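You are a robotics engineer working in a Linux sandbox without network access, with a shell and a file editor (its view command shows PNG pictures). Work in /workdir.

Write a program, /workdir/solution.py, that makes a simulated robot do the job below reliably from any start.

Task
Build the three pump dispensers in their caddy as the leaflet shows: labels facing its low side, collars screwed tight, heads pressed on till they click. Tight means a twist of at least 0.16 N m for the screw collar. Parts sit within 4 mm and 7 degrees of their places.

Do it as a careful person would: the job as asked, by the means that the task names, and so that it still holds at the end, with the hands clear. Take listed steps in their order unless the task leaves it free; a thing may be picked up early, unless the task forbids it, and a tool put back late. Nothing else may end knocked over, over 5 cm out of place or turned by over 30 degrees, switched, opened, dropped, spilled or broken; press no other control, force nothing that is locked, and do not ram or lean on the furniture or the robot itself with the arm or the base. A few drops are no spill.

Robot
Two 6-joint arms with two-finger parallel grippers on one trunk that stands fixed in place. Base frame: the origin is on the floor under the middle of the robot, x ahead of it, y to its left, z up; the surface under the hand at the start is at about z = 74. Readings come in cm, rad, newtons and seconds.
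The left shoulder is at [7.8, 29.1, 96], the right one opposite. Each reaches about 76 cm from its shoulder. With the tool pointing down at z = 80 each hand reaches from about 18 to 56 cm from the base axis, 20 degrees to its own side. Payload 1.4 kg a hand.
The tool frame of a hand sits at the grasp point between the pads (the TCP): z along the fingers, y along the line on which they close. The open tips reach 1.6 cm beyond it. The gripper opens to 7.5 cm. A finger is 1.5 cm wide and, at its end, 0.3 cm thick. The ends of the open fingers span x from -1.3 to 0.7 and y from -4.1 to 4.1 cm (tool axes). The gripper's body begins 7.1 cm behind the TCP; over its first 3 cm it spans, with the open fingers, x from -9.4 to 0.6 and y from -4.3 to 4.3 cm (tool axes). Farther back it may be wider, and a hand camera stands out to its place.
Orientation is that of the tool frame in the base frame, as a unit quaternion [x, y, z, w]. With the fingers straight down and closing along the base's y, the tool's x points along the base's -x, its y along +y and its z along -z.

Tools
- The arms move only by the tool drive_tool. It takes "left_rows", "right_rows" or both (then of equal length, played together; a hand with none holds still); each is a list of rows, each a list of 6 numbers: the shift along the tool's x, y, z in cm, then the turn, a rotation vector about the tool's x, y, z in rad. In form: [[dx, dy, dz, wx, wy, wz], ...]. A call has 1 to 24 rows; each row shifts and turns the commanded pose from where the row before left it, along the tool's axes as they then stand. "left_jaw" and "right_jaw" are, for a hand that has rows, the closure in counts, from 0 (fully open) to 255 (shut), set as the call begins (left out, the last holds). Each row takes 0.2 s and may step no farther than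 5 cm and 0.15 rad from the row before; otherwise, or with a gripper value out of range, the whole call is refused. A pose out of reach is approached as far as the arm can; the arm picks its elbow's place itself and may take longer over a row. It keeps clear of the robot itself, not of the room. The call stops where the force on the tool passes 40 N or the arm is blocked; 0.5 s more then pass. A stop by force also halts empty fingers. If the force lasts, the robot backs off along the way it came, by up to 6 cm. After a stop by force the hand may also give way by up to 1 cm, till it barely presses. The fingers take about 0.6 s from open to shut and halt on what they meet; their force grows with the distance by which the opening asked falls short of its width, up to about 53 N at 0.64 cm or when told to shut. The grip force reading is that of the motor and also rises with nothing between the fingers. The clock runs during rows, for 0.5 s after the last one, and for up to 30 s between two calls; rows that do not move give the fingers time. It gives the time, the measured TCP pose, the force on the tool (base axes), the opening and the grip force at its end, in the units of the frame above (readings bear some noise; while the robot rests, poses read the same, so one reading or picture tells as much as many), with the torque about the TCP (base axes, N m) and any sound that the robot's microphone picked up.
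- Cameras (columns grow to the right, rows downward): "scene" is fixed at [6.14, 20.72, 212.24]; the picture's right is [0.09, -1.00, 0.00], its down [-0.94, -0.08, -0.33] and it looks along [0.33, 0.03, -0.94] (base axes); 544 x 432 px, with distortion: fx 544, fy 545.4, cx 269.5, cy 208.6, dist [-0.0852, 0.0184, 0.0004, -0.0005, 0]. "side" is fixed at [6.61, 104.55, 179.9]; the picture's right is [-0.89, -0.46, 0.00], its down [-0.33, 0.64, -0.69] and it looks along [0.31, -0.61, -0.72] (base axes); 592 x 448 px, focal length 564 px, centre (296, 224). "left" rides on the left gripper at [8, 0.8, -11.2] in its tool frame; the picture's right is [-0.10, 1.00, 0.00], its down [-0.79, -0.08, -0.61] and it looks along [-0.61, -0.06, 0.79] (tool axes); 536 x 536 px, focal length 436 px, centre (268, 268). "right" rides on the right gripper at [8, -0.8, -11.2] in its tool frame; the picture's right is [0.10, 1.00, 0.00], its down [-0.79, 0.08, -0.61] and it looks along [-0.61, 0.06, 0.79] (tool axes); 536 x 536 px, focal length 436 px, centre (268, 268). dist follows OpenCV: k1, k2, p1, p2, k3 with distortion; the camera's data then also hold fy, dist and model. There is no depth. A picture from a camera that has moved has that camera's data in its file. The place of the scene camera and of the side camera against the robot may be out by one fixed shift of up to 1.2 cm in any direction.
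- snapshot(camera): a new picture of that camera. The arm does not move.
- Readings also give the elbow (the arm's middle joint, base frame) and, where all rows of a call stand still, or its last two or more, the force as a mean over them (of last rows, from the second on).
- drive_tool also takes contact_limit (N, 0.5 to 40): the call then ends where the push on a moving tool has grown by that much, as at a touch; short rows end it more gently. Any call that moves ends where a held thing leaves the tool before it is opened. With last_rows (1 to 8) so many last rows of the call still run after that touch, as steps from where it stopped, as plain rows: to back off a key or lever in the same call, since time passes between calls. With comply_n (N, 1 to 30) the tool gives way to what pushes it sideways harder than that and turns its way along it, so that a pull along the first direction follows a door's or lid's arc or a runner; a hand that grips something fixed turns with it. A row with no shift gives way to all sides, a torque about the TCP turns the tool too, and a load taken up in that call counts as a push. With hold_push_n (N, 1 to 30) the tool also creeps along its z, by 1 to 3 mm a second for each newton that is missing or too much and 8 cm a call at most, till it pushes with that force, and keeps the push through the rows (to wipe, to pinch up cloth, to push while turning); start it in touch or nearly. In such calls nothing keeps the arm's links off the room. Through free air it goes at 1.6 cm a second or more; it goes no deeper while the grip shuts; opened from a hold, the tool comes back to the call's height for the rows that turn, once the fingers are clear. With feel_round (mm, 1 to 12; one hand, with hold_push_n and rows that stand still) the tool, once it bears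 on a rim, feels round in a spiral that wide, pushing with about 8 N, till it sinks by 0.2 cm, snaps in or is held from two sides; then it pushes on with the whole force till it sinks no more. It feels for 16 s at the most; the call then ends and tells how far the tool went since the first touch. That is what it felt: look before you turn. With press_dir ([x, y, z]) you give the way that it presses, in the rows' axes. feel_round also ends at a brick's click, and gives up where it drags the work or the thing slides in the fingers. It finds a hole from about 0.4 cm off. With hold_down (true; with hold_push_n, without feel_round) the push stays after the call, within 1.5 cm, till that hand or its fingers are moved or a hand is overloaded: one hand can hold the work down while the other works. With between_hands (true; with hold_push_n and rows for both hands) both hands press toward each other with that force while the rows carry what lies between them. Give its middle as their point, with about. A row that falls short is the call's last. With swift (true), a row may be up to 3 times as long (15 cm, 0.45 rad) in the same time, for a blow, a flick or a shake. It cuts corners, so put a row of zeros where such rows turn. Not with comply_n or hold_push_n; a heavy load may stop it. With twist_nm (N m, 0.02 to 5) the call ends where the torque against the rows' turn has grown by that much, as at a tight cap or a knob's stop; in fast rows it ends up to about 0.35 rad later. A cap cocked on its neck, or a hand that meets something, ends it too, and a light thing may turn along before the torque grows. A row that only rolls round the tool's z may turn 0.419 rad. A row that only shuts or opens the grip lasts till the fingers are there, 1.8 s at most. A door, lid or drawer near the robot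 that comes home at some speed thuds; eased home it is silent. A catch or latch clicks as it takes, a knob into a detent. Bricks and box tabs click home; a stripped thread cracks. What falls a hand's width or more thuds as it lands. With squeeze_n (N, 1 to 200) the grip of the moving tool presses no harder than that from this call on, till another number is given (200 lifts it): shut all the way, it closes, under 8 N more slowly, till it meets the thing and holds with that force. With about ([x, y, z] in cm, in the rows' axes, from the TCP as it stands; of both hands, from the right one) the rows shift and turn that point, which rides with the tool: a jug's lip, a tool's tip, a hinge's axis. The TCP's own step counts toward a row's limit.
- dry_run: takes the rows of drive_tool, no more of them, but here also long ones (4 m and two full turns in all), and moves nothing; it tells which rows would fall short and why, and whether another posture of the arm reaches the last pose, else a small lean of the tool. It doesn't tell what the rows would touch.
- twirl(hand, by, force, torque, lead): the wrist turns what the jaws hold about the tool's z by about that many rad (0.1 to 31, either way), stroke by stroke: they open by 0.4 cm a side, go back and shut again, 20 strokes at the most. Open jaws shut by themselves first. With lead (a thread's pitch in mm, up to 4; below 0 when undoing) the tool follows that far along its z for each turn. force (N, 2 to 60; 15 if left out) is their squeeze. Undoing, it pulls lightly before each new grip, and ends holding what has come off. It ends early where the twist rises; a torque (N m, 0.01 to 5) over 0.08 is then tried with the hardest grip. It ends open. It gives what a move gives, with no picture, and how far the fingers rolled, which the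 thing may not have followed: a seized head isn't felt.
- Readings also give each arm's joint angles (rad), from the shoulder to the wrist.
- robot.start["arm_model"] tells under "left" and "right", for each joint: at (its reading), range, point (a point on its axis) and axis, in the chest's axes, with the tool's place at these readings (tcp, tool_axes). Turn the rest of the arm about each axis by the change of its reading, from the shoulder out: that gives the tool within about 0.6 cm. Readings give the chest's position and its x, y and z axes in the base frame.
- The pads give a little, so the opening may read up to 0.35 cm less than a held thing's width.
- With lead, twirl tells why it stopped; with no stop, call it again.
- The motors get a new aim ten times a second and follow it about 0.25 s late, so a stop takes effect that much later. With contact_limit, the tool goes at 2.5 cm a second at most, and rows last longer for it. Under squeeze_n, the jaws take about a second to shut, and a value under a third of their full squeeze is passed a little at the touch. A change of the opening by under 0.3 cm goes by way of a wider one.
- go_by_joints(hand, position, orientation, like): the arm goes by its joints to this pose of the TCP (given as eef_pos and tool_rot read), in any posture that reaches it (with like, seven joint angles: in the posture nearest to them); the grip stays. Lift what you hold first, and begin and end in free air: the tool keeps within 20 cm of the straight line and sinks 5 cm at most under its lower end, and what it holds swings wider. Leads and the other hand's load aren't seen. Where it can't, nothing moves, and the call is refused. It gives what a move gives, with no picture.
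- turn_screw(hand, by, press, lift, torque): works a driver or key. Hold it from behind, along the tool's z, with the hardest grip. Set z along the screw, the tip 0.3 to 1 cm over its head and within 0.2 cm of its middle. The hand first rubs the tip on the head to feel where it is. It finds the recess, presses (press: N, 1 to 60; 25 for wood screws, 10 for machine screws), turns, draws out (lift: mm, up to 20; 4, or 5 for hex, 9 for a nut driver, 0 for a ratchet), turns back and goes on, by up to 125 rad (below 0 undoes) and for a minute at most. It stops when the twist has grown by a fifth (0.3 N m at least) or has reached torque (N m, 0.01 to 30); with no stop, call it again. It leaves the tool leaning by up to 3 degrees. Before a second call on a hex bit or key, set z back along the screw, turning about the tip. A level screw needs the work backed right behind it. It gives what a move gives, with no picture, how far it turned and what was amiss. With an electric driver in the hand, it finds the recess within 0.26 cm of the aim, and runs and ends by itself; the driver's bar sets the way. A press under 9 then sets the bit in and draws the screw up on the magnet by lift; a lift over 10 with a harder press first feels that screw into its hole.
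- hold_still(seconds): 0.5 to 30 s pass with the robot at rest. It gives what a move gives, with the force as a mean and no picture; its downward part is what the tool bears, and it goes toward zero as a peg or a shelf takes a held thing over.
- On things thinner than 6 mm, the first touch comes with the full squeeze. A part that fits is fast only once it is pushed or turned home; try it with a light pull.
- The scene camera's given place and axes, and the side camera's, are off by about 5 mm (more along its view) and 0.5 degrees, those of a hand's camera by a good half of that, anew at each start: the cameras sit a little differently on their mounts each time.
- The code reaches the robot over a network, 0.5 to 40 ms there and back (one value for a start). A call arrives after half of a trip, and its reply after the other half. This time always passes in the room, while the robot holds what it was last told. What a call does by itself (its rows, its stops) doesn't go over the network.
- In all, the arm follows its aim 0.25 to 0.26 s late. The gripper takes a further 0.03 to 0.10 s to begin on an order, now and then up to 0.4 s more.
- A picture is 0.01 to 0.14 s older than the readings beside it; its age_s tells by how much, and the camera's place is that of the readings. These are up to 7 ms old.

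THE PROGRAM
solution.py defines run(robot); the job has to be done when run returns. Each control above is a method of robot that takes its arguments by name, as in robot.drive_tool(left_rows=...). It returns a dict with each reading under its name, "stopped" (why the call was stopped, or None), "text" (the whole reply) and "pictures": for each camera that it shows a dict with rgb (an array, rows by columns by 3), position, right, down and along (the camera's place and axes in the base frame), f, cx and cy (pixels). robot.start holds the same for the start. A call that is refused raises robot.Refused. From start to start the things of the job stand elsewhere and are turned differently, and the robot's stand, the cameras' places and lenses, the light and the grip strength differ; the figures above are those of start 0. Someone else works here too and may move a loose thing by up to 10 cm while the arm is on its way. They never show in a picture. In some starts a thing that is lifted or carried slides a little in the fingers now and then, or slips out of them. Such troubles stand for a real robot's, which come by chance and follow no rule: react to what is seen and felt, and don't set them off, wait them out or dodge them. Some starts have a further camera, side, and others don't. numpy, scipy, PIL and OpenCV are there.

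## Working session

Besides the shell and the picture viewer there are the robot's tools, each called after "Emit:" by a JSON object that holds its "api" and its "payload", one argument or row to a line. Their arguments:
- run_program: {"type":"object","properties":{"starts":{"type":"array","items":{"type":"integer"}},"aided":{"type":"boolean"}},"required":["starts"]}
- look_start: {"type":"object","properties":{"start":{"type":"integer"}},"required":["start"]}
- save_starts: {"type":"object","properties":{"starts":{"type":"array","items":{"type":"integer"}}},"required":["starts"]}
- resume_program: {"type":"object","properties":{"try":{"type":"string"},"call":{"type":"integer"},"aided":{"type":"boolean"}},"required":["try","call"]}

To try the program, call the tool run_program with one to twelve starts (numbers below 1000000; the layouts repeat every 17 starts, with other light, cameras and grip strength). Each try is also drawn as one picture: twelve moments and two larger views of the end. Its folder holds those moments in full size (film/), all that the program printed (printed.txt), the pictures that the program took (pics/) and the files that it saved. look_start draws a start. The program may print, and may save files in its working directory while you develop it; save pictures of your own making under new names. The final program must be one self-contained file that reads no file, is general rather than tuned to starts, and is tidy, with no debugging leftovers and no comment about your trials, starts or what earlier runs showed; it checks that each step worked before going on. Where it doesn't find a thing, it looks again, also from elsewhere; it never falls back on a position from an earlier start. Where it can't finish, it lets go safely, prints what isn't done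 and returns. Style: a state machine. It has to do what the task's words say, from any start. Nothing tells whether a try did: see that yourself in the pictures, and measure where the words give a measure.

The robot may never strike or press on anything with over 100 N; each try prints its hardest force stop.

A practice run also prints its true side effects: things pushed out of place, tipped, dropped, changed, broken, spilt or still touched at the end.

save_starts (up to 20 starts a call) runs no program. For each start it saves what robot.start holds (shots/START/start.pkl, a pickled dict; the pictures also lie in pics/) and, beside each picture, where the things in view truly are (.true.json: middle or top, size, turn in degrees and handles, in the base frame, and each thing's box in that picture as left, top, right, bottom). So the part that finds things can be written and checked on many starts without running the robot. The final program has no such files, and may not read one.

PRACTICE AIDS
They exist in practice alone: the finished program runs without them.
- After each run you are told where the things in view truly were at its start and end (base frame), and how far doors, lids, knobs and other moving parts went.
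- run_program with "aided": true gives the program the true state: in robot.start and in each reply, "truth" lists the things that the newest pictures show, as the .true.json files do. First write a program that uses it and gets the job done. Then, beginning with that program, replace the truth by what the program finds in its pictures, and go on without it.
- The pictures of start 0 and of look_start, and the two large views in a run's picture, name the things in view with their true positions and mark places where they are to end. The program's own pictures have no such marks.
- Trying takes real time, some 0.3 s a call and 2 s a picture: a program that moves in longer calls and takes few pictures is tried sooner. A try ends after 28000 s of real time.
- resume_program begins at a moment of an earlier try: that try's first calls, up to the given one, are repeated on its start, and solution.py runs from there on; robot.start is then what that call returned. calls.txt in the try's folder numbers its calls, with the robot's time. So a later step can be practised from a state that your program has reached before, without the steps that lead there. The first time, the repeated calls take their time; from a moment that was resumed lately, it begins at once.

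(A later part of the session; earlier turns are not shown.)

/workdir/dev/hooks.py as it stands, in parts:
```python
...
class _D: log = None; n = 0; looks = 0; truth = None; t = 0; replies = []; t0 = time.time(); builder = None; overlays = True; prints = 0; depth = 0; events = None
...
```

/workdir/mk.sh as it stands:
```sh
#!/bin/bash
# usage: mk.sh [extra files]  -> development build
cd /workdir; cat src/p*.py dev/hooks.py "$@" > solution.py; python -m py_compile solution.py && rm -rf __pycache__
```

```bash
cd /workdir && cat src/p6*.py; cat dev/hooks.py; ls dev
```

```text
# ------------------------------------------------------------------------------------ motion

# How far each joint may come to rest from its aim, and how they do so together in a straight arm.
SCATTER = np.array([1.5, 2.5, 5, 4, 1.5, 3]) * 1e-3
STRETCHED = np.array([0, -.02, .04, -.02, 0, 0])
LEVERS = np.array([55., 55, 50, 27, 22, 14])
SUBSETS = np.array(list(itertools.product((0., 1.), repeat=6)))
FAR = 6.
FINGER_BALLS = np.array([
    (.1, .15, 1.2, .35), (0, .3, .3, .5), (-1, .3, .3, .5), (0, .4, -.8, .55), (-1.3, .4, -.8, .6),
    (-2.3, .4, -1.2, .6), (-.2, .7, -2.3, .8), (-1.7, .7, -2.3, .8), (-3.2, .6, -2.6, .8),
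    (-.5, 1.1, -4, 1.1), (-2.5, 1.1, -4, 1.1), (-4.6, 1, -4.3, 1.1), (-.8, 1.4, -6, 1.4),
    (-3.2, 1.4, -6, 1.4), (-5.6, 1.4, -6, 1.4), (-8, 1.4, -6.3, 1.4)])
PALM_BALLS = np.array([(x, y, -8.3, 1.9) for x in (-8, -4.4, -.8) for y in (-3, 0, 3)]
                      + [(-4.4, 0, -12, 3.2), (2, 0, -12.3, 1.8), (5.3, 0, -12.3, 1.8),
                         (9, 0, -12, 2.7)])


def shape_balls(shape, T):
    """Rows of centre and radius of balls that roughly fill a shape at T."""
    balls = []
    for piece in shape.pieces:
        long = piece.half.argmax()
        radius = max(.5, 1.15 * np.delete(piece.half, long).max())
        span = max(0., piece.half[long] - .7 * radius)
        for along in np.linspace(-span, span, 1 + min(5, math.ceil(2 * span / radius))):
            balls.append((*apply(T, piece.middle + along * EYE[long]), radius))
    return np.array(balls)


def hand_balls(opening, loads=()):
    """Balls of the hand and of loads (shape, pose), in the tool's frame."""
    finger = FINGER_BALLS + (0, opening / 2, 0, 0)
    return np.vstack([finger, finger * (1, -1, 1, 1), PALM_BALLS,
                      *(shape_balls(shape, T) for shape, T in loads)])


def carried(T, balls):
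    """Centres of a hand's balls at each of its poses."""
    return balls[:, :3] @ np.swapaxes(T[:, :3, :3], 1, 2) + T[:, None, :3, 3]


def within_limits(q, margin=.04):
    return np.all((q > LOWEST + margin) & (q < HIGHEST - margin), -1)


def ball_gaps(centres, radii, others, other_radii):
    """Least gap between two sets of balls, for each posture."""
    squares = ((centres ** 2).sum(-1)[..., :, None] + (others ** 2).sum(-1)[..., None, :]
               - 2 * centres @ np.swapaxes(others, -1, -2))
    return (np.sqrt(abs(squares)) - radii[:, None] - other_radii).min((-1, -2))


class Room:
    """What one arm has to keep clear of."""

    def __init__(self, arm, ignore=(), other_arm=True):
        self.arm, self.tool, world = arm, arm.tool, arm.world
        self.blocks = [(piece, inverse(T), apply(T, piece.middle), 1.5 * (thing is world.trunk))
                       for thing in [*world.things, world.trunk]
                       if thing.located and thing.root() is not self.tool and thing not in ignore
                       for T in [thing.T] for piece in thing.shape.blocks]
        self.other = None
        if other_arm:
            hand = hand_balls(arm.other.tool.opening)
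            centres, radii = arm.other.tool.balls
            self.other = (np.vstack([centres, apply(arm.other.tool.T, hand[:, :3])]),
                          np.r_[radii, hand[:, 3]])

    def clearance(self, q, hand, table=True):
        """Least gap, up to FAR, for postures (n, 6) and the hand's balls. Below 0: they touch."""
        gaps = np.full(len(q), -FAR)
        valid = within_limits(q, -.02)
        if not valid.any():
            return gaps
        T = self.tool.pose_at(q[valid])
        arm, arm_radii = self.tool.arm_balls(q[valid])
        outer = carried(T, hand)
        centres, radii = np.hstack([arm[:, 2:], outer]), np.r_[arm_radii[2:], hand[:, 3]]
        points, sizes = centres.reshape(-1, 3), np.tile(radii, len(T))
        free = np.minimum(points[:, 2] - TABLE - sizes if table else sizes + FAR, FAR)
        squares = (points ** 2).sum(1)
        for piece, back, middle, bonus in self.blocks:
            near = np.flatnonzero(squares - 2 * points @ middle + middle @ middle
                                  < (piece.radius + FAR + 4) ** 2)
            if len(near):
                free[near] = np.minimum(free[near], piece.distance(apply(back, points[near]))
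                                        - sizes[near] + bonus)
        free = np.minimum(free.reshape(len(T), -1).min(1), self.arm.trunk_gaps(q[valid], hand))
        if self.other:
            free = np.minimum(free, ball_gaps(centres, radii, *self.other) - 1)
        own = ball_gaps(outer, hand[:, 3], arm[:, :11], arm_radii[:11])
        gaps[valid] = np.where(own < 0, np.minimum(own, free), free)
        return gaps


class Route:
    """Searches for a way between two postures by straight legs in the joints' space."""

    def __init__(self, arm, goal, margin, steady):
        self.tool, self.random, self.margin, self.steady = arm.tool, arm.random, margin, steady
        self.room, self.hand = Room(arm), arm.balls()
        self.ends = np.array([arm.tool.q, goal])
        self.poses = self.tool.pose_at(self.ends)
        self.gaps = self.room.clearance(self.ends, self.hand)

    def allows(self, q):
        """The margin holds everywhere but near the two ends, where the gap may only grow."""
        T = self.tool.pose_at(q)
        away = norm(T[:, None, :3, 3] - self.poses[:, :3, 3], axis=2)
        needed = np.minimum((self.gaps - .2 + .2 * away).min(1), self.margin)
        allowed = self.room.clearance(q, self.hand) >= needed
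        if self.steady:
            up = self.poses[:, 2, :3]
            allowed &= (T[:, 2, :3] @ up.T).max(1) > min(.95, up[0] @ up[1])
        return allowed

    def joins(self, a, b):
        shares = np.linspace(0, 1, 3 + int(norm((b - a) * LEVERS) / 1.3))[1:-1, None]
        return self.allows(a + shares * (b - a)).all()

    def stops(self, count):
        """Free postures on the way, the shortest detours first."""
        random, (start, goal) = self.random, self.ends
        shares = np.clip(random.uniform(-.3, 1.3, (count, 1)), 0, 1)
        sizes = random.uniform(.1, 1, (count, 1))
        middles = start + shares * (goal - start)
        T = self.tool.pose_at(middles)
        T[::2] = [blend(*self.poses, share) for share in shares[::2, 0]]
        T[:, :3, 3] += sizes * (random.normal(0, 10, (count, 3)) + 18 * UP)
        q = np.vstack([self.tool.joints_for(T), middles + sizes * random.normal(0, .5, (count, 6))])
        q = q[within_limits(q)]
        q = q[self.allows(q)]
        return q[np.argsort(norm((q[:, None] - self.ends) * LEVERS, axis=2).sum(1))]

    def find(self):
        start, goal = self.ends
        if self.joins(start, goal):
            return [goal]
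        outward, inward = [], []
        stops = self.stops(400)
        for q in [*stops[:90:3], *stops[90::8]]:
            first, last = self.joins(start, q), self.joins(q, goal)
            if first and last:
                return [q, goal]
            outward += [q] * bool(first)
            inward += [q] * bool(last)
        pairs = list(itertools.product(outward, inward))
        for k in self.random.permutation(len(pairs))[:120]:
            if self.joins(*pairs[k]):
                return [*pairs[k], goal]
        return None


class Arm:
    """Drives one hand. It keeps the commanded posture and learns how far the joints trail it."""

    def __init__(self, world, side):
        self.world, self.side, self.tool = world, side, world.tools[side]
        self.random = np.random.default_rng(0)
        self.other = self.reply = None
        self.sounds, self.caution = '', 0.
        self.aim, self.adrift = read_joints(world.robot.start, side), False
        self.trail = np.c_[np.zeros(6), FRICTION]
        self.trail_doubt = np.tile(np.diag([.004, .003]) ** 2, (6, 1, 1))

    @property
    def load(self):
        return next((t for t in self.world.things if t.located and t.parent is self.tool), None)

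    @property
    def force(self):
        return np.array(self.reply[self.side + '_force'])

    def balls(self):
        loads = [(self.load.shape, self.load.local())] if self.load else []
        return hand_balls(self.tool.opening, loads)

    def view_from(self, q):
        picture, camera = self.world.robot.start['pictures'][self.side], self.world.cameras[self.side]
        return View(picture, self.tool.pose_at(q) @ camera.local())

    def trunk_gaps(self, q, hand):
        """The robot keeps a hand off its trunk by the commanded pose, not by the true one."""
        T, gaps = forward(self.tool.sign, q + self.trail[:, 0]), np.full(len(q), FAR)
        near = np.flatnonzero(T[:, 0, 3] < 42)
        if len(near):
            points = carried(T[near], hand).reshape(-1, 3)
            away = np.min([piece.distance(points) for piece in TRUNK.pieces], 0)
            gaps[near] = np.minimum((away.reshape(len(near), -1) - hand[:, 3]).min(1) + .5, FAR)
        return gaps

    def read(self, reply):
        self.reply, q = reply, read_joints(reply, self.side)
        self.tool.update(q, self.aim - q, reply[self.side + '_opening'])

    def command(self, aims, **options):
        """Plays commanded postures, one to a row. Gives the reason if the robot stopped."""
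        steps = []
        for aim in aims:
            before = steps[-1] if steps else self.aim
            distance, angle = gap(*forward(self.tool.sign, np.array([before, aim])))
            count = 1 + int(max(distance / 4.5, angle / .135))
            steps += [before + (aim - before) * (k + 1) / count for k in range(count)]
        for first in range(0, len(steps), 24):
            part = np.clip([self.aim, *steps[first:first + 24]], LOWEST + .003, HIGHEST - .003)
            T = forward(self.tool.sign, np.vstack([self.aim, part[1:]]))
            moves = inverse(T[:-1]) @ T[1:]
            rows = np.c_[moves[:, :3, 3], rotvec(moves[:, :3, :3])]
            reply = self.world.robot.drive_tool(**{self.side + '_rows': rows.tolist()}, **options)
            self.aim = read_joints(reply, self.side) if reply['stopped'] else part[-1]
            self.read(reply)
            self.other.read(reply)
            self.sounds += str(reply.get('heard') or '')
            short = 'out of reach' in reply['text']
            if short and not reply['stopped']:
                self.aim = self.tool.q + self.trail[:, 0]
            self.adrift |= short or bool(reply['stopped'])
            load = self.load
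            if load and self.tool.opening < .6:
                self.world.lose(load)
                raise Slip('the %s slipped out of the %s hand' % (load.kind, self.side))
            if short:
                raise Setback('the %s arm fell short of its aim' % self.side)
            if 'leant on' in reply['text']:
                return 'it touched something'
            if reply['stopped']:
                return reply['stopped']
        return None

    def lead(self, path):
        """Commands for a path, each joint ahead by as much as it trails, and the ways they go."""
        last, aims, ways = self.tool.q, [self.aim], np.zeros(6)
        for q in path:
            moving = abs(q - last) > 6e-4
            ways, last = np.where(moving, np.sign(q - last), ways), np.where(moving, q, last)
            aims.append(np.where(moving, q + self.trail[:, 0] + ways * self.trail[:, 1], aims[-1]))
        return aims[1:] + aims[-1:], ways

    def follow(self, path):
        """Goes along postures through free air."""
        start = self.tool.q
        for _ in range(3):
            aims, ways = self.lead(path)
            stopped = self.command(aims)
            if not stopped:
                return self.learn(ways, norm(self.tool.q - start))
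            self.caution = min(self.caution + .3, 1.5)
            if norm(self.force) > 8 or 'blocked;' not in stopped:
                break
            path = path[norm((np.array(path) - self.tool.q) * LEVERS, axis=1).argmin():]
        raise Setback('the %s arm was stopped: %s' % (self.side, stopped))

    def work(self, path, **options):
        """Goes along postures in touch with something."""
        return self.command(self.lead(path)[0], **options)

    def learn(self, ways, travel):
        """Kalman filter for each joint's sag and friction, from how far it trailed in free air."""
        lag = self.aim - self.tool.q
        self.trail_doubt += np.diag([.001 + .003 * min(travel, 1), .0003]) ** 2
        for j in np.flatnonzero(ways):
            row, doubt = np.array([1, ways[j]]), self.trail_doubt[j]
            gain = doubt @ row / (row @ doubt @ row + SCATTER[j] ** 2)
            self.trail[j] += gain * np.clip(lag[j] - row @ self.trail[j], -.012, .012)
            doubt -= np.outer(gain, row @ doubt)
        if (abs(lag) > 2 * FRICTION + .04).any() and norm(self.force) > 12:
            self.relax()
            raise Setback('the %s arm is held back' % self.side)
        self.adrift |= bool((abs(lag) > 2 * FRICTION + .06).any())

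    def relax(self):
        """Takes the load off the joints."""
        self.command([self.tool.q + self.trail[:, 0]])

    def jaws(self, opening, squeeze=200):
        counts = np.interp(opening, (0, .99, 2.19, 4., 5.7, 7.5), (255, 220, 180, 120, 60, 0))
        self.command([self.aim] * 2, **{self.side + '_jaw': int(counts)}, squeeze_n=squeeze)

    def regain(self):
        """After a stop the commanded pose isn't known: this sets it anew. Needs free air."""
        aim = np.clip(self.tool.q + self.trail[:, 0], LOWEST + .01, HIGHEST - .01)
        T = forward(self.tool.sign, aim)
        reply = self.world.robot.go_by_joints(
            hand=self.side, position=T[:3, 3].tolist(),
            orientation=Rotation.from_matrix(T[:3, :3]).as_quat().tolist(),
            like=np.insert(aim, 2, 0).tolist())
        self.aim, self.adrift = aim, False
        self.read(reply)

    def route(self, goal):
        """Stops on a way to a posture. A load stays upright if it can, and a bottle always."""
        load = self.load
        for margin, steady in ((2., load), (1.6, load), (1.2, load and load.kind in COLOURS)):
            stops = Route(self, goal, margin + self.caution + 2 * self.tool.doubt(), steady).find()
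            if stops:
                return stops
        raise Setback('found no free way for the %s arm' % self.side)

    def travel(self, goal):
        """Goes round all obstacles to a posture."""
        if self.adrift:
            self.regain()
        stops = self.route(goal)
        path = []
        for a, b in zip([self.tool.q, *stops], stops):
            count = 1 + int(norm((b - a) * LEVERS) / (3.5 if self.load else 5.))
            shares = np.linspace(0, 1, count + 1)[1:]
            path += [a + share * (b - a) for share in (shares + np.sin(shares * math.pi / 2) ** 2) / 2]
        self.follow(path)

    def postures(self, poses):
        q = self.tool.joints_for(poses, .5)
        gaps = self.trunk_gaps(np.reshape(q, (-1, 6)), hand_balls(self.tool.opening))
        if not within_limits(q, .003).all() or gaps[-1] < .2:
            raise Setback('a pose is out of reach of the %s arm' % self.side)
        return q

    def line(self, goal, step):
        """Postures along the straight way to a pose."""
        start = self.tool.T
        distance, angle = gap(start, goal)
        shares = np.linspace(0, 1, 2 + int(max(distance, 25 * angle) / step))[1:]
        return self.postures(np.array([blend(start, goal, share) for share in shares]))

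    def glide(self, goal, step=1.5):
        self.follow(self.line(goal, step))

    def step_toward(self, goal, point, slack):
        """The move of some joints that should leave the least error, and the error as it is now.

        point is in the tool's frame. slack holds the errors that count as 1: its shifts and turns.
        """
        T = self.tool.T
        error = np.r_[apply(goal, point) - apply(T, point), rotvec(goal[:3, :3] @ T[:3, :3].T)]
        error, J = error / slack, self.tool.twists(apply(T, point)) / slack[:, None]
        A = J * SUBSETS[:, None]
        moves = np.linalg.solve(np.swapaxes(A, 1, 2) @ A + 20 * np.eye(6), (error @ A)[..., None])
        left = ((error - (A @ moves)[..., 0]) ** 2).sum(1) + ((A * SCATTER) ** 2).sum((1, 2))
        left += ((A @ STRETCHED * ramp(self.tool.q[2], 1., .5)) ** 2).sum(1)
        return moves[1 + left[1:].argmin(), :, 0], norm(error)

    def settle(self, goal, point, slack, tries=7):
        """Creeps up on a pose. Gives the error that is left, as a multiple of the slack."""
        for attempt in range(tries + 1):
            move, error = self.step_toward(goal, point, slack)
            if error < 1 + .08 * attempt or attempt == tries:
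                return error
            self.follow([self.tool.q + share * move for share in (.6, 1)])

    def strain(self, point, push):
        """By how much the joints give way when that point pushes down."""
        return -push * self.tool.twists(point)[2] / 100 / STIFFNESS



# ================================================================ development hooks
import os, pickle, time, traceback, sys, gzip
np.set_printoptions(precision=2, suppress=True, linewidth=200)
_KIND = {'neck seal': 'seal', 'screw collar': 'collar', 'pump head': 'head', 'caddy': 'caddy', 'pump': 'pump', **{c + ' bottle': c for c in COLOURS}}
class _D: log = None; n = 0; looks = 0; truth = None; t = 0; replies = []; t0 = time.time(); builder = None; overlays = True; prints = 0; depth = 0; events = None
def say(*a):
    print('[%d %.0fs]' % (_D.n, time.time() - _D.t0), *a, file=_D.log, flush=True)
class Proxy:
    def __init__(s, robot): s.robot = robot; s.start = robot.start; s.Refused = robot.Refused
    def __getstate__(s): return dict(start=s.start)
    def __getattr__(s, name):
        if name.startswith('__') or name == 'robot': raise AttributeError(name)
        def call(**k):
            r = getattr(s.robot, name)(**k); _D.n += 1
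            _D.truth = r.get('truth', _D.truth)
            pics = {c: {**p, 'rgb': cv2.imencode('.png', p['rgb'])[1]} for c, p in (r.get('pictures') or {}).items()}
            pickle.dump((name, k, {**r, 'pictures': pics}), _D.rec); _D.rec.flush()
            if name != 'snapshot':
                odd = [l for l in r['text'].split('\n') if not l.startswith(('left', 'right', 't:', 'chest', 'truth', 'stops so far', 'heard: none'))]
                if odd or r['stopped']: say('TEXT', r['stopped'], odd)
            return r
        return call
def true_parts():
    out = []
    for t in _D.truth or []:
        if t['name'] in _KIND: out.append((_KIND[t['name']], np.array(t['centre'], float), t.get('yaw', 0), t.get('tilt', 0)))
    return out
_MID = {'seal': (0, 0, .64), 'pump': (0, 0, -3.6), 'caddy': (0, 0, 3.1), 'collar': (0, 0, 1.1), 'head': (0, -1.55, 1.1)}
def versus(t):
    c = apply(t.T, _MID.get(t.kind, (0, 0, 6.1))); o = [a for a in true_parts() if a[0] == t.kind]
    if not o: return '%s %s' % (t.kind, c)
    k, p, yaw, tilt = min(o, key=lambda a: norm(a[1] - c))
    return '%s true %s yaw %s tilt %s err %s dyaw %.1f lean %.1f' % (t.kind, p, yaw, tilt, c - p, math.degrees(wrap(yaw_of(t.T) - math.radians(yaw), t.shape.period or 1e-9)), math.degrees(lean_of(t.T)))
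def overlay(world, name, pic):
    kept = dict(world.table_colours); st = Study(world, name, pic); world.table_colours = kept; im = pic['rgb'][:, :, ::-1].copy(); v = st.view
    for s in st.sight([t for t in world.things if t.located]):
        u = v.project(apply(s.thing.T, s.points)); e, c = st.photo.edges(s.thing.shape.colour, u, s.normals, 2.5)
        for a, ee, cc in zip(np.round(u).astype(int), e, c):
            if 0 <= a[1] < im.shape[0] and 0 <= a[0] < im.shape[1]: im[a[1], a[0]] = (0, 255, 0) if cc > .3 and abs(ee) < 1.5 else (0, 0, 255)
    return im
_look = World.look
def look(self, name, picture=None, *a, **k):
    picture = picture or self.robot.snapshot(camera=name)['pictures'][name]
    t0 = time.process_time(); st = _look(self, name, picture, *a, **k); q = st.qualities
    say('look', name, '%.1fs' % (time.process_time() - t0), ' '.join('%s%.2f' % (t.kind[:3], v) for t, v in q.items() if name in SIDES or v < .5), *['MISS ' + t.kind for t in st.missing], *['v%s%.1f' % (t.kind[:3], t.votes) for t in q if t.kind in AMBIGUITIES and t.votes < 4 and name in SIDES])
    b = _D.builder
    if b and b.plan and b.plan.part and _D.truth and name in SIDES and b.job and b.state.__name__ not in ('choose', 'search'):
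        say('     ', versus(b.plan.part), 'Q%.2f/%.2f' % (q.get(b.plan.part, -1), st.shares.get(b.plan.part, -1)), held(b.plan.part))
        if b.plan.place and b.plan.place.anchor and b.state.__name__ not in ('approach', 'grasp'): say('     ', versus(b.plan.place.anchor))
    if _D.overlays:
        im = overlay(self, name, picture); cv2.putText(im, '%d %s' % (_D.n, b.state.__name__ if b else ''), (4, 16), 0, .55, (255, 0, 255), 2)
        cv2.imwrite('o%04d_%s.jpg' % (_D.n, name), im, [cv2.IMWRITE_JPEG_QUALITY, 92])
    return st
def held(t):
    if not isinstance(t.parent, Tool): return ''
    e = t.belief.x[t.cells]; return 'inhand %s %s' % (e[:3], np.degrees(e[3:]).round(1))
World.look = look
_stand = World.stand
def stand(self, thing, T):
    was = thing.p if thing.located else None; _stand(self, thing, T)
    if _D.n > 0: say('  STAND from', was, versus(thing))
World.stand = stand
_print = print
def print(*a, **k):
    if 'file' not in k:
        if sys.exc_info()[0] not in (None, Setback): say(traceback.format_exc())
        say('PRINT', *a); a = ('[%d]' % _D.n, *a)
        b = _D.builder
        if b and b.plan and b.plan.part and _D.truth: say('     ', versus(b.plan.part))
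        _D.prints += 1
        if not str(a[1]).startswith(('Not done', 'All three', 'Trace')): return
        a = (str(a)[:150], 'setbacks', _D.prints - 1)
    _print(*a, **k)
_settle = Arm.settle
def settle(self, goal, point, slack, *a, **k):
    n = _D.n; e = _settle(self, goal, point, slack, *a, **k)
    say('  settle %d calls err %.2f' % (_D.n - n, e), apply(self.tool.T, point) - apply(goal, point)); return e
Arm.settle = settle
_jaws = Arm.jaws
def jaws(self, *a, **k):
    r = _jaws(self, *a, **k); say('  jaws', a, self.tool.opening, self.reply[self.side + '_grip_force']); return r
Arm.jaws = jaws
def status(arm, tag=''):
    r = arm.reply; b = _D.builder
    say('  st', tag, 'F', r.get(arm.side + '_mean force', r[arm.side + '_force']), 'M', r[arm.side + '_moment'], 'lag', np.round(1e3 * (arm.aim - arm.tool.q)).astype(int), 'open', arm.tool.opening, 'off %.2f %.2f' % b.offset() if b.plan and b.plan.place else '', 'turned %.2f' % b.job.turned if b.job and b.job.turned else '')
_work = Arm.work
def work(self, path, *a, **k):
    r = _work(self, path, *a, **k); status(self); return r
Arm.work = work
def checkpoint(b):
    with gzip.open('c%04d_%s.pkl' % (_D.n, b.state.__name__), 'wb', 1) as f:
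        start = b.world.robot.start
        b.world.robot.start = {**start, 'pictures': {c: {**p, 'rgb': np.zeros_like(p['rgb'])} for c, p in start['pictures'].items()}}
        pickle.dump(b, f); b.world.robot.start = start
class _U(pickle.Unpickler):
    def find_class(s, m, n): return globals()[n] if n in globals() and not m.startswith(('numpy', 'builtins', 'scipy')) else super().find_class(m, n)
def restore(path, robot):
    b = _U(gzip.open(path)).load(); b.world.robot.robot = robot; b.world.robot.Refused = robot.Refused
    _D.n = int(os.path.basename(path)[1:5]); return b
def _register():
    import types
    if __name__ not in sys.modules or getattr(sys.modules[__name__], 'Builder', None) is not Builder:
        m = types.ModuleType(__name__); m.__dict__.update(globals()); sys.modules[__name__] = m
def traced(b):
    name = b.state.__name__
    if name == 'screw': return
    if name in ('choose', 'approach', 'align', 'recover', 'take_collar', 'thread', 'work_in', 'press', 'drag', 'square', 'verify', 'trim', 'gather'):
        try: checkpoint(b)
        except Exception as e: say('no checkpoint', repr(e))
    say('==', name, b.job or '', *((b.plan.arm.side, 'cost %.2f tilt %.0f' % (b.plan.cost, math.degrees(math.atan2(math.hypot(*b.plan.grip[:2, 2]), -b.plan.grip[2, 2])) * np.sign(-b.plan.grip[2, 0] or 1)), b.plan.part.kind, b.plan.part.p, '' if b.plan.place.anchor else ('RELAY %s' if b.plan.place.entry else 'DRAG %s') % b.plan.place.T[:3, 3]) if name == 'approach' else ()), (b.strokes.arm.side, np.round(b.strokes[2:], 2)) if name == 'square' and b.job.kind == 'collar' else np.degrees(b.askew()).round(1) if name == 'trim' else '')
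def _ident(t): return None if t is None else t.side if isinstance(t, Tool) else _D.builder.world.things.index(t)
def _record(cls, name, make):
    f = getattr(cls, name)
    def g(self, *a, **k):
        if _D.depth == 0 and (_D.builder or name == 'update'):
            pickle.dump((_D.n, _D.builder.state.__name__ if _D.builder else 'init', name, *make(self, *a, **k)), _D.events); _D.events.flush()
        _D.depth += 1
        try: return f(self, *a, **k)
        finally: _D.depth -= 1
    setattr(cls, name, g)
_record(Tool, 'update', lambda s, q, lag, o: (s.side, q, lag, o))
_record(World, 'look', lambda s, name, picture=None, seek=False: (name, picture is not None, seek))
_record(World, 'lose', lambda s, t: (_ident(t),))
_record(World, 'take', lambda s, t, tool, grip: (_ident(t), tool.side, grip))
_record(Thing, 'loosen', lambda s, d: (_ident(s), d))
_record(Thing, 'spin', lambda s, *a: (_ident(s), *a))
_record(Thing, 'attach', lambda s, p, d: (_ident(s), _ident(p), d))
_record(Thing, 'put', lambda s, p, T, d: (_ident(s), _ident(p), T, d, s.T, None))
RESUME = None
LIMIT = 14
def stop_at(b): return b.setbacks >= LIMIT or _D.n > 1500
def resumed(b): pass
def run(robot):
    _register(); _D.log = open('log.txt', 'w'); _D.rec = open('rec.pkl', 'wb'); _D.events = open('events.pkl', 'wb'); _D.truth = robot.start.get('truth'); _D.t0 = time.time()
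    pickle.dump(dict(robot.start), _D.rec)
    try:
        b = _D.builder = restore(RESUME, robot) if RESUME else Builder(Proxy(robot))
        resumed(b)
        while b.state and not stop_at(b):
            traced(b)
            b.step()
        b.report()
    except Exception:
        say(traceback.format_exc()); print(traceback.format_exc()[-400:])
    try: checkpoint(b)
    except Exception: pass
    say('END cpu %.0f' % time.process_time())
ex1.py
ex2.py
ex3.py
ex4.py
ex_base.py
hooks.py
kin0.py
vis0.py
x1.py
x2.py
x3.py
x4.py
```

```bash
cd /workdir && cat dev/x1.py dev/x4.py; cat > dev/x5.py <<'EOF'
def stop_at(b): return b.setbacks >= 6 or _D.n > 400 or not b.gathering
EOF
./mk.sh dev/x5.py; cat tmp/L.sh; cat tmp/score.py
```

```text
RESUME='/workdir/runs/009_start12/c0170_align.pkl'
PARTS['collar']=Part(.5, 3.18, 30, 2., 11.6, 5.05, 4)
def stop_at(b):
    return False
def seat(self):
    _, arm, part, grip, _ = self.plan;tool=arm.tool;w=self.world;bottle=w.one('green')
    self.job.spec=PARTS[part.kind]
    if part.kind=='head':
        path = arm.line(self.carried_to(.8), .3)
        for k in range(0,len(path),2): arm.work(path[k:k+2]);say(versus(part))
        for f in (2,5,8,12,16,20,25,30,35):
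            q=tool.joints_for(self.carried_to(min(.8,part.p[2]-self.goal()[2,3])))
            if arm.work([q + share * arm.strain(part.p, f) for share in (1, 1)]):break
            say(f,versus(part))
        return self.release
    path = arm.line(self.carried_to(0), .5)
    arm.work([*path,path[-1] + arm.strain(part.p, 3)]);say(versus(part))
    tilt=math.atan2(-grip[2,0],-grip[2,2]);out=math.atan2(*(bottle.p-base_of(tool.sign))[1::-1])
    hi,lo=out+1.25,out-1.25
    at=lambda h,z:shift((*bottle.p[:2],z))@grips('collar',h,tilt+0*np.array(h))
    head=lambda:out+wrap(math.atan2(-tool.T[0,1],tool.T[1,1])-out)
    turned=0;Mz=lambda:arm.reply['left_moment'][2];z0=part.p[2]
    def tell():say('   turned %.2f'%turned,versus(part),versus(bottle),versus(self.caddy))
    h=head();push=3;step=3
    while turned<16:
        if h<lo+.02:
            z=z0-.3*turned/6.283
            arm.relax();part.attach(bottle,spread(.05,.1,.02,0));arm.jaws(4.6)
            arm.follow(tool.joints_for(at(np.linspace(head(),hi,18)[1:],z)));arm.settle(at(hi,z),PAD,spread(.2,.2,.04,.2),3)
            arm.jaws(0,25);part.attach(tool,IN_HAND);h=hi
        step=min(h-lo,max(11.9-turned,.15)) if push==3 else .04
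        hh=np.linspace(h,h-step,2+int(step/.14))[1:];q=tool.joints_for(at(hh,z0-.3*turned/6.283))
        h0=head();arm.command(arm.lead(q+arm.strain(part.p,push))[0],**({'twist_nm':.2} if step>.2 else {}));status(arm);h-=step;turned+=h0-head();tell()
        if Mz()>.15:push=12
        if Mz()>.33:break
    arm.relax();status(arm);tell()
    bottle.loosen(spread(.1,0,0,.12));self.caddy.loosen(spread(.3,0,0,.03));w.look('left',seek=False)
    for _ in range(2):
        e=wrap(yaw_of(self.caddy.T)-yaw_of(bottle.T),math.pi/2);say('yaw error',e)
        arm.work(tool.joints_for(at(head()+e*np.array([.5,1]),part.p[2])));tell()
        bottle.loosen(spread(.1,0,0,.12));w.look('left',seek=False)
    return self.release
Builder.seat=seat


# ---- experiment: does a fitted head turn on its stem?
def truth_of(t):
    c = apply(t.T, _MID.get(t.kind, (0, 0, 6.1)))
    return min([a for a in true_parts() if a[0] == t.kind], key=lambda a: norm(a[1] - c))[1:]
def twist(b):
    w = b.world
    for job, by in ((b.jobs[-1], -.4), (b.jobs[-1], .8), (b.jobs[-1], -.4)):
        b.job = job; head = job.part; bottle = head.parent
        w.look('scene')
        yaw = math.radians(truth_of(head)[1]) - yaw_of(bottle.T)
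        head.put(bottle, standing(15.4 * UP, yaw), SEATED)
        _print(str(job), 'before', truth_of(head), truth_of(bottle), file=sys.stdout)
        offers = [(grip_costs(arm, head, head.T, 2, NARROW, [head], abs(np.sin(HEADINGS)) > .9) + 3 * (TILTS - .1) ** 2, arm) for arm in b.arms]
        cost, arm = min(offers, key=lambda o: o[0].min()); k = np.unravel_index(cost.argmin(), cost.shape)
        grip = grips('head', HEADINGS[k], TILTS[k])
        b.plan = Plan(0, arm, head, grip, b.goal('head'))
        b.reach(arm, head, withdrawn(head.T @ grip), 2.4 + NARROW)
        arm.glide(head.T @ grip, .7); arm.settle(head.T @ grip, PAD, spread(.15, .14, .025, .05), 5)
        b.pinch(arm, head)
        T0 = arm.tool.T
        for s in np.linspace(0, by, 4)[1:]:
            arm.work(arm.line(standing(head.p, s) @ shift(-head.p) @ T0, .7))
            w.robot.snapshot(camera='scene')
            _print('  turned %.0f' % math.degrees(s), truth_of(head), truth_of(bottle)[1:], arm.reply[arm.side + '_moment'], file=sys.stdout)
        arm.relax(); arm.jaws(4); arm.glide(withdrawn(arm.tool.T)); b.rest(arm)
        w.robot.snapshot(camera='scene')
        _print('  after', truth_of(head), truth_of(bottle), file=sys.stdout)
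    return None
def resumed(b): b.jobs = [j for j in b.jobs if j.pocket == 1]
Builder.finish = twist
#!/bin/bash
# L.sh run from to
awk -v a=$2 -v b=$3 '{n=substr($1,2)+0} /^\[/{on=(n>=a&&n<=b)} on' /workdir/runs/$1/log.txt | sed -E 's/ [0-9]+s\]/]/; s/  +/ /g; s/\[ /[/g' | cut -c1-${4:-190}
import sys,pickle,math,numpy as np
def wrap(a,p=360): return (a+p/2)%p-p/2
def verdict(T):
    cad=next(t for t in T if t['name']=='caddy');y=math.radians(cad['yaw']);R=np.array([[math.cos(y),math.sin(y)],[-math.sin(y),math.cos(y)]]);o=[]
    for c,x in zip(('green','brown','blue'),(-8,0,8)):
        def near(name,dy=0):
            L=[(R@(np.array(t['centre'][:2])-cad['centre'][:2])-(x,dy),t) for t in T if t['name']==name]
            return min(L,key=lambda a:np.linalg.norm(a[0])) if L else (np.array([99,99]),dict(yaw=0,centre=[0,0,0]))
        e,t=near(c+' bottle');s='%s (%.1f,%.1f) %+.0f'%(c[:2],*e,wrap(t['yaw']-cad['yaw'],180))
        e,t=near('screw collar');s+=' col%.1f'%t['centre'][2] if np.linalg.norm(e)<2 else ' NOCOL'
        e,t=near('pump head',-1.55);s+=' head%.1f %+.0f t%s'%(t['centre'][2],wrap(t['yaw']-cad['yaw']),t.get('tilt',0)) if np.linalg.norm(e)<4 else ' NOHEAD'
        o.append(s)
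    return ' | '.join(o)
if __name__=='__main__':
  for run in sys.argv[1:]:
    f=open(run+'/rec.pkl','rb');last={}
    def upd(T):
        for n in {t['name'] for t in T}:
            new=[t for t in T if t['name']==n]
            last[n]=new+[t for t in last.get(n,[]) if all(np.linalg.norm(np.subtract(t['centre'],u['centre']))>3.5 for u in new)][:3]
    upd(pickle.load(f).get('truth',[]))
    try:
        while 1: upd(pickle.load(f)[2].get('truth') or [])
    except EOFError: pass
    print(run[-11:],verdict([t for L in last.values() for t in L]))
```

Emit:
{"api": "run_program", "payload": {
  "starts": [0,2,4,6,10,14,15,16],
  "aided": true
}}

```text
start 0: the program ran to its end; ended at 419 s after 176 calls; force stops 0; side effects: none; picture: runs/020_start0/film.png
truly, at the start (base frame, cm): caddy middle [48.7, 34.2, 77.1], turned -79.0 degrees; green bottle middle [30.2, 61.0, 80.1], turned 173.0 degrees; neck seal middle [46.3, 18.4, 74.6], turned 168.0 degrees; pump middle [55.0, 3.0, 82.4], turned -90.0 degrees; brown bottle middle [34.9, 36.6, 80.1], turned 158.0 degrees; neck seal middle [27.3, 41.0, 74.6], turned 30.0 degrees; pump middle [55.0, -3.0, 82.4], turned -90.0 degrees; blue bottle middle [38.8, 54.4, 80.1], turned -159.0 degrees; neck seal middle [60.2, 37.8, 74.6], turned -15.0 degrees; pump middle [55.0, -9.0, 82.4], turned -90.0 degrees; screw collar middle [46.7, 7.9, 75.1], turned 164.0 degrees; pump head middle [47.1, -0.3, 75.1], turned -174.0 degrees; screw collar middle [73.3, -4.6, 75.1], turned 174.0 degrees; pump head middle [30.4, -3.0, 75.1], turned 32.0 degrees; screw collar middle [41.0, -4.7, 75.1], turned -4.0 degrees; pump head middle [34.7, -14.9, 75.1], turned 149.0 degrees
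truly, at the end (base frame, cm): caddy middle [48.7, 34.2, 77.1], turned -79.0 degrees; green bottle middle [30.2, 61.0, 80.1], turned 173.0 degrees; neck seal middle [46.3, 18.4, 74.6], turned 168.0 degrees; pump middle [55.0, 3.0, 82.4], turned -90.0 degrees; brown bottle middle [34.9, 36.6, 80.1], turned 158.0 degrees; neck seal middle [27.3, 41.0, 74.6], turned 30.0 degrees; pump middle [55.0, -3.0, 82.4], turned -90.0 degrees; blue bottle middle [38.8, 54.4, 80.1], turned -159.0 degrees; neck seal middle [35.4, 22.3, 74.6], turned 107.0 degrees; pump middle [55.1, -9.1, 82.4], turned -50.0 degrees; screw collar middle [46.7, 7.9, 75.1], turned 164.0 degrees; pump head middle [47.1, -0.3, 75.1], turned -174.0 degrees; screw collar middle [65.1, -17.2, 75.1], turned -125.0 degrees; pump head middle [30.4, -3.0, 75.1], turned 32.0 degrees; screw collar middle [41.0, -4.7, 75.1], turned -4.0 degrees; pump head middle [34.7, -14.9, 75.1], turned 149.0 degrees
('[176]', 'Not done: green bottle, brown bottle, blue bottle, seal of the green bottle, seal of the brown bottle, seal of the blue bottle, pump of the setbacks 0

start 2: the program ran to its end; ended at 198 s after 89 calls; force stops 0; side effects: none; picture: runs/020_start2/film.png
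truly, at the start (base frame, cm): caddy middle [51.1, 9.0, 77.1], turned -89.0 degrees; green bottle middle [50.0, 39.4, 80.1], turned -93.0 degrees; neck seal middle [55.8, 44.1, 74.6], turned -18.0 degrees; pump middle [55.0, -12.0, 82.4], turned -90.0 degrees; brown bottle middle [31.0, 48.4, 80.1], turned 78.0 degrees; neck seal middle [32.8, -10.7, 74.6], turned -19.0 degrees; pump middle [55.0, -18.0, 82.4], turned -90.0 degrees; blue bottle middle [29.5, 36.6, 80.1], turned -24.0 degrees; neck seal middle [32.1, 14.3, 74.6], turned 61.0 degrees; pump middle [55.0, -24.0, 82.4], turned -90.0 degrees; screw collar middle [36.6, 8.8, 75.1], turned -125.0 degrees; pump head middle [39.2, 23.0, 75.1], turned 79.0 degrees; screw collar middle [59.4, 1.4, 75.1], turned -138.0 degrees; pump head middle [25.3, 13.3, 75.1], turned -179.0 degrees; screw collar middle [41.5, -3.1, 75.1], turned -123.0 degrees; pump head middle [42.4, -13.1, 75.1], turned -85.0 degrees
truly, at the end (base frame, cm): caddy middle [51.1, 9.0, 77.1], turned -89.0 degrees; green bottle middle [50.0, 39.4, 80.1], turned -93.0 degrees; neck seal middle [37.8, 2.0, 74.6], turned -69.0 degrees; pump middle [55.0, -12.0, 82.4], turned -90.0 degrees; brown bottle middle [31.0, 48.4, 80.1], turned 78.0 degrees; neck seal middle [32.8, -10.7, 74.6], turned -19.0 degrees; pump middle [55.0, -18.0, 82.4], turned -90.0 degrees; blue bottle middle [29.5, 36.6, 80.1], turned -24.0 degrees; neck seal middle [32.1, 14.3, 74.6], turned 61.0 degrees; pump middle [55.0, -24.0, 82.4], turned -90.0 degrees; screw collar middle [36.6, 8.8, 75.1], turned -125.0 degrees; pump head middle [39.2, 23.0, 75.1], turned 79.0 degrees; screw collar middle [27.9, -0.1, 75.1], turned 88.0 degrees; pump head middle [25.3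, 13.3, 75.1], turned -179.0 degrees; screw collar middle [41.5, -3.1, 75.1], turned -123.0 degrees; pump head middle [42.4, -13.1, 75.1], turned -85.0 degrees
('[89]', 'Not done: green bottle, brown bottle, blue bottle, seal of the green bottle, seal of the brown bottle, seal of the blue bottle, pump of the  setbacks 1

start 4: the program ran to its end; ended at 97 s after 39 calls; force stops 0; side effects: none; picture: runs/020_start4/film.png
truly, at the start (base frame, cm): caddy middle [39.9, 40.2, 77.1], turned 180.0 degrees; green bottle middle [39.1, 93.6, 80.1], turned 178.0 degrees; neck seal middle [29.8, 69.5, 74.6], turned 11.0 degrees; pump middle [50.0, 23.0, 82.4], turned -90.0 degrees; brown bottle middle [48.5, 53.9, 80.1], turned -69.0 degrees; neck seal middle [22.5, 32.3, 74.6], turned 48.0 degrees; pump middle [50.0, 17.0, 82.4], turned -90.0 degrees; blue bottle middle [56.7, 84.0, 80.1], turned -101.0 degrees; neck seal middle [38.0, 59.3, 74.6], turned 29.0 degrees; pump middle [50.0, 11.0, 82.4], turned -90.0 degrees; screw collar middle [23.7, 53.0, 75.1], turned -132.0 degrees; pump head middle [36.3, 28.1, 75.1], turned 111.0 degrees; screw collar middle [42.6, 8.7, 75.1], turned 66.0 degrees; pump head middle [23.7, 12.1, 75.1], turned 26.0 degrees; screw collar middle [35.2, 15.0, 75.1], turned -148.0 degrees; pump head middle [62.0, 17.9, 75.1], turned 171.0 degrees
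truly, at the end (base frame, cm): caddy middle [39.9, 40.2, 77.1], turned 180.0 degrees; green bottle middle [39.1, 93.6, 80.1], turned 178.0 degrees; neck seal middle [29.8, 69.5, 74.6], turned 11.0 degrees; pump middle [50.0, 23.0, 82.4], turned -90.0 degrees; brown bottle middle [48.5, 53.9, 80.1], turned -69.0 degrees; neck seal middle [22.5, 32.3, 74.6], turned 48.0 degrees; pump middle [50.0, 17.0, 82.4], turned -90.0 degrees; blue bottle middle [56.7, 84.0, 80.1], turned -101.0 degrees; neck seal middle [38.0, 59.3, 74.6], turned 29.0 degrees; pump middle [50.0, 11.0, 82.4], turned -90.0 degrees; screw collar middle [23.7, 53.0, 75.1], turned -132.0 degrees; pump head middle [36.3, 28.1, 75.1], turned 111.0 degrees; screw collar middle [42.6, 8.7, 75.1], turned 66.0 degrees; pump head middle [23.7, 12.1, 75.1], turned 26.0 degrees; screw collar middle [35.2, 15.0, 75.1], turned -148.0 degrees; pump head middle [31.6, 6.9, 75.1], turned 150.0 degrees
('[39]', 'Not done: green bottle, brown bottle, blue bottle, seal of the green bottle, seal of the brown bottle, seal of the blue bottle, pump of the  setbacks 0

start 6: the program ran to its end; ended at 313 s after 122 calls; force stops 0; side effects: pd pump1 is still touched; picture: runs/020_start6/film.png
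truly, at the start (base frame, cm): caddy middle [46.1, 44.3, 77.1], turned 90.0 degrees; green bottle middle [26.8, 62.3, 80.1], turned -54.0 degrees; neck seal middle [31.2, 44.6, 74.6], turned 133.0 degrees; pump middle [50.0, 23.0, 82.4], turned -90.0 degrees; brown bottle middle [32.9, 76.2, 80.1], turned 133.0 degrees; neck seal middle [39.6, 92.9, 74.6], turned -27.0 degrees; pump middle [50.0, 17.0, 82.4], turned -90.0 degrees; blue bottle middle [57.2, 87.0, 80.1], turned 96.0 degrees; neck seal middle [41.1, 60.9, 74.6], turned 116.0 degrees; pump middle [50.0, 11.0, 82.4], turned -90.0 degrees; screw collar middle [31.0, 13.5, 75.1], turned -151.0 degrees; pump head middle [33.9, 22.8, 75.1], turned 113.0 degrees; screw collar middle [54.1, 5.2, 75.1], turned -35.0 degrees; pump head middle [28.1, 37.3, 75.1], turned 104.0 degrees; screw collar middle [25.8, 30.4, 75.1], turned -52.0 degrees; pump head middle [42.0, 24.1, 75.1], turned -62.0 degrees
truly, at the end (base frame, cm): caddy middle [46.1, 44.3, 77.1], turned 90.0 degrees; green bottle middle [26.8, 62.3, 80.1], turned -54.0 degrees; neck seal middle [31.2, 44.6, 74.6], turned 133.0 degrees; pump middle [50.0, 23.0, 82.4], turned -90.0 degrees; brown bottle middle [32.9, 76.2, 80.1], turned 133.0 degrees; neck seal middle [30.3, 88.9, 74.6], turned -37.0 degrees; pump middle [35.2, 55.4, 88.7], turned 21.0 degrees; blue bottle middle [57.2, 87.0, 80.1], turned 96.0 degrees; neck seal middle [41.1, 60.9, 74.6], turned 116.0 degrees; pump middle [50.0, 11.0, 82.4], turned -90.0 degrees; screw collar middle [31.0, 13.5, 75.1], turned -151.0 degrees; pump head middle [33.9, 22.8, 75.1], turned 113.0 degrees; screw collar middle [54.1, 5.2, 75.1], turned -35.0 degrees; pump head middle [28.1, 37.3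, 75.1], turned 104.0 degrees; screw collar middle [25.8, 30.4, 75.1], turned -52.0 degrees; pump head middle [42.0, 24.1, 75.1], turned -62.0 degrees
('[122]', 'Not done: green bottle, brown bottle, blue bottle, seal of the green bottle, seal of the brown bottle, seal of the blue bottle, pump of the setbacks 6

start 10: the program ran to its end; ended at 196 s after 69 calls; force stops 0; side effects: none; picture: runs/020_start10/film.png
truly, at the start (base frame, cm): caddy middle [35.5, 35.9, 77.1], turned 91.0 degrees; green bottle middle [53.9, 71.3, 80.1], turned 178.0 degrees; neck seal middle [58.4, 43.7, 74.6], turned 19.0 degrees; pump middle [50.0, 3.0, 82.4], turned -90.0 degrees; brown bottle middle [31.8, 67.6, 80.1], turned 77.0 degrees; neck seal middle [24.3, 33.5, 74.6], turned -116.0 degrees; pump middle [50.0, -3.0, 82.4], turned -90.0 degrees; blue bottle middle [51.0, 59.5, 80.1], turned 174.0 degrees; neck seal middle [33.0, 7.7, 74.6], turned 150.0 degrees; pump middle [50.0, -9.0, 82.4], turned -90.0 degrees; screw collar middle [33.9, 18.9, 75.1], turned 57.0 degrees; pump head middle [54.2, 27.6, 75.1], turned 54.0 degrees; screw collar middle [40.4, -14.5, 75.1], turned -34.0 degrees; pump head middle [19.2, 30.8, 75.1], turned -8.0 degrees; screw collar middle [55.6, 20.2, 75.1], turned -175.0 degrees; pump head middle [41.0, 18.0, 75.1], turned 15.0 degrees
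truly, at the end (base frame, cm): caddy middle [35.5, 35.9, 77.1], turned 91.0 degrees; green bottle middle [53.9, 71.3, 80.1], turned 178.0 degrees; neck seal middle [58.4, 43.7, 74.6], turned 19.0 degrees; pump middle [50.0, 3.0, 82.4], turned -90.0 degrees; brown bottle middle [31.8, 67.6, 80.1], turned 77.0 degrees; neck seal middle [24.3, 33.5, 74.6], turned -116.0 degrees; pump middle [50.0, -3.0, 82.4], turned -90.0 degrees; blue bottle middle [51.0, 59.5, 80.1], turned 174.0 degrees; neck seal middle [33.0, 7.7, 74.6], turned 150.0 degrees; pump middle [50.0, -9.0, 82.4], turned -90.0 degrees; screw collar middle [33.9, 18.9, 75.1], turned 57.0 degrees; pump head middle [54.2, 27.6, 75.1], turned 54.0 degrees; screw collar middle [40.4, -14.5, 75.1], turned -34.0 degrees; pump head middle [19.2, 30.8, 75.1], turned -8.0 degrees; screw collar middle [55.6, 20.2, 75.1], turned -175.0 degrees; pump head middle [41.0, 18.0, 75.1], turned 15.0 degrees
('[69]', 'Not done: green bottle, brown bottle, blue bottle, seal of the green bottle, seal of the brown bottle, seal of the blue bottle, pump of the  setbacks 6

start 14: the program ran to its end; ended at 412 s after 158 calls; force stops 0; side effects: pd pump2 is still touched; picture: runs/020_start14/film.png
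truly, at the start (base frame, cm): caddy middle [32.4, 27.7, 77.1], turned -58.0 degrees; green bottle middle [59.5, 22.8, 80.1], turned -47.0 degrees; neck seal middle [30.8, 52.3, 74.6], turned 13.0 degrees; pump middle [55.0, -2.0, 82.4], turned -90.0 degrees; brown bottle middle [42.4, 52.3, 80.1], turned 65.0 degrees; neck seal middle [48.4, 34.4, 74.6], turned 27.0 degrees; pump middle [55.0, -8.0, 82.4], turned -90.0 degrees; blue bottle middle [48.8, 22.0, 80.1], turned 10.0 degrees; neck seal middle [54.1, 32.3, 74.6], turned 76.0 degrees; pump middle [55.0, -14.0, 82.4], turned -90.0 degrees; screw collar middle [35.7, 10.9, 75.1], turned -138.0 degrees; pump head middle [54.5, 12.6, 75.1], turned -176.0 degrees; screw collar middle [31.0, -13.0, 75.1], turned -163.0 degrees; pump head middle [74.2, -11.1, 75.1], turned -72.0 degrees; screw collar middle [40.5, -0.4, 75.1], turned 119.0 degrees; pump head middle [31.0, 2.0, 75.1], turned -146.0 degrees
truly, at the end (base frame, cm): caddy middle [32.4, 27.7, 77.1], turned -58.0 degrees; green bottle middle [59.5, 22.8, 80.1], turned -47.0 degrees; neck seal middle [30.8, 52.3, 74.6], turned 13.0 degrees; pump middle [55.0, -2.0, 82.4], turned -90.0 degrees; brown bottle middle [42.4, 52.3, 80.1], turned 65.0 degrees; neck seal middle [48.4, 34.4, 74.6], turned 27.0 degrees; pump middle [55.0, -8.0, 82.4], turned -90.0 degrees; blue bottle middle [48.8, 22.0, 80.1], turned 10.0 degrees; neck seal middle [54.1, 32.3, 74.6], turned 76.0 degrees; pump middle [52.4, -24.7, 86.8], turned -102.0 degrees; screw collar middle [35.7, 10.9, 75.1], turned -138.0 degrees; pump head middle [54.5, 12.6, 75.1], turned -176.0 degrees; screw collar middle [31.0, -13.0, 75.1], turned -163.0 degrees; pump head middle [63.4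, -24.6, 75.1], turned -57.0 degrees; screw collar middle [40.5, -0.4, 75.1], turned 119.0 degrees; pump head middle [31.0, 2.0, 75.1], turned -146.0 degrees
('[158]', 'Not done: green bottle, brown bottle, blue bottle, seal of the green bottle, seal of the brown bottle, seal of the blue bottle, pump of the setbacks 6

start 15: the program ran to its end; ended at 168 s after 75 calls; force stops 0; side effects: none; picture: runs/020_start15/film.png
truly, at the start (base frame, cm): caddy middle [53.3, 38.7, 77.1], turned -64.0 degrees; green bottle middle [40.3, 59.4, 80.1], turned 121.0 degrees; neck seal middle [35.6, 50.9, 74.6], turned 164.0 degrees; pump middle [50.0, 13.0, 82.4], turned -90.0 degrees; brown bottle middle [27.0, 56.3, 80.1], turned -112.0 degrees; neck seal middle [49.9, 65.9, 74.6], turned -100.0 degrees; pump middle [50.0, 7.0, 82.4], turned -90.0 degrees; blue bottle middle [36.1, 68.7, 80.1], turned 18.0 degrees; neck seal middle [29.9, 44.7, 74.6], turned 89.0 degrees; pump middle [50.0, 1.0, 82.4], turned -90.0 degrees; screw collar middle [21.1, 8.0, 75.1], turned -175.0 degrees; pump head middle [37.9, 16.5, 75.1], turned 161.0 degrees; screw collar middle [38.0, -6.9, 75.1], turned -38.0 degrees; pump head middle [46.4, -12.9, 75.1], turned 121.0 degrees; screw collar middle [59.7, 22.2, 75.1], turned 22.0 degrees; pump head middle [58.8, 13.7, 75.1], turned 79.0 degrees
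truly, at the end (base frame, cm): caddy middle [53.3, 38.7, 77.1], turned -64.0 degrees; green bottle middle [40.3, 59.4, 80.1], turned 121.0 degrees; neck seal middle [35.6, 50.9, 74.6], turned 164.0 degrees; pump middle [50.0, 13.0, 82.4], turned -90.0 degrees; brown bottle middle [27.0, 56.3, 80.1], turned -112.0 degrees; neck seal middle [25.5, -11.8, 74.6], turned 94.0 degrees; pump middle [50.0, 7.0, 82.4], turned -90.0 degrees; blue bottle middle [36.1, 68.7, 80.1], turned 18.0 degrees; neck seal middle [29.9, 44.7, 74.6], turned 89.0 degrees; pump middle [50.0, 1.0, 82.4], turned -90.0 degrees; screw collar middle [21.1, 8.0, 75.1], turned -175.0 degrees; pump head middle [37.9, 16.5, 75.1], turned 161.0 degrees; screw collar middle [38.0, -6.9, 75.1], turned -38.0 degrees; pump head middle [46.4, -12.9, 75.1], turned 121.0 degrees; screw collar middle [41.6, 29.9, 75.1], turned 105.0 degrees; pump head middle [60.1, 20.3, 75.1], turned 78.0 degrees
('[75]', 'Not done: green bottle, brown bottle, blue bottle, seal of the green bottle, seal of the brown bottle, seal of the blue bottle, pump of the  setbacks 1

start 16: the program ran to its end; ended at 324 s after 125 calls; force stops 0; side effects: none; picture: runs/020_start16/film.png
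truly, at the start (base frame, cm): caddy middle [39.6, 32.4, 77.1], turned 0.0 degrees; green bottle middle [39.3, 61.2, 80.1], turned -115.0 degrees; neck seal middle [31.2, 50.4, 74.6], turned 97.0 degrees; pump middle [55.0, 8.0, 82.4], turned -90.0 degrees; brown bottle middle [60.0, 48.6, 80.1], turned 10.0 degrees; neck seal middle [48.4, 52.3, 74.6], turned -96.0 degrees; pump middle [55.0, 2.0, 82.4], turned -90.0 degrees; blue bottle middle [36.9, 43.3, 80.1], turned 108.0 degrees; neck seal middle [29.9, 40.4, 74.6], turned 77.0 degrees; pump middle [55.0, -4.0, 82.4], turned -90.0 degrees; screw collar middle [36.7, 2.2, 75.1], turned 86.0 degrees; pump head middle [52.8, 40.0, 75.1], turned 73.0 degrees; screw collar middle [67.5, -1.6, 75.1], turned 39.0 degrees; pump head middle [53.8, -18.1, 75.1], turned -108.0 degrees; screw collar middle [26.1, -3.7, 75.1], turned -34.0 degrees; pump head middle [47.9, 3.3, 75.1], turned -176.0 degrees
truly, at the end (base frame, cm): caddy middle [39.6, 32.4, 77.1], turned 0.0 degrees; green bottle middle [39.3, 61.2, 80.1], turned -115.0 degrees; neck seal middle [31.2, 50.4, 74.6], turned 97.0 degrees; pump middle [55.0, 8.0, 82.4], turned -90.0 degrees; brown bottle middle [60.0, 48.6, 80.1], turned 10.0 degrees; neck seal middle [48.4, 52.3, 74.6], turned -96.0 degrees; pump middle [55.0, 2.0, 82.4], turned -90.0 degrees; blue bottle middle [36.9, 43.3, 80.1], turned 108.0 degrees; neck seal middle [29.9, 40.4, 74.6], turned 77.0 degrees; pump middle [59.7, -18.5, 74.9], turned -27.0 degrees; screw collar middle [36.7, 2.2, 75.1], turned 86.0 degrees; pump head middle [52.8, 40.0, 75.1], turned 73.0 degrees; screw collar middle [39.6, 13.9, 75.1], turned 93.0 degrees; pump head middle [53.8, -18.1, 75.1], turned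 -108.0 degrees; screw collar middle [26.1, -3.7, 75.1], turned -34.0 degrees; pump head middle [47.9, 3.3, 75.1], turned -176.0 degrees
('[125]', 'Not done: green bottle, brown bottle, blue bottle, seal of the green bottle, seal of the brown bottle, seal of the blue bottle, pump of the setbacks 0
```

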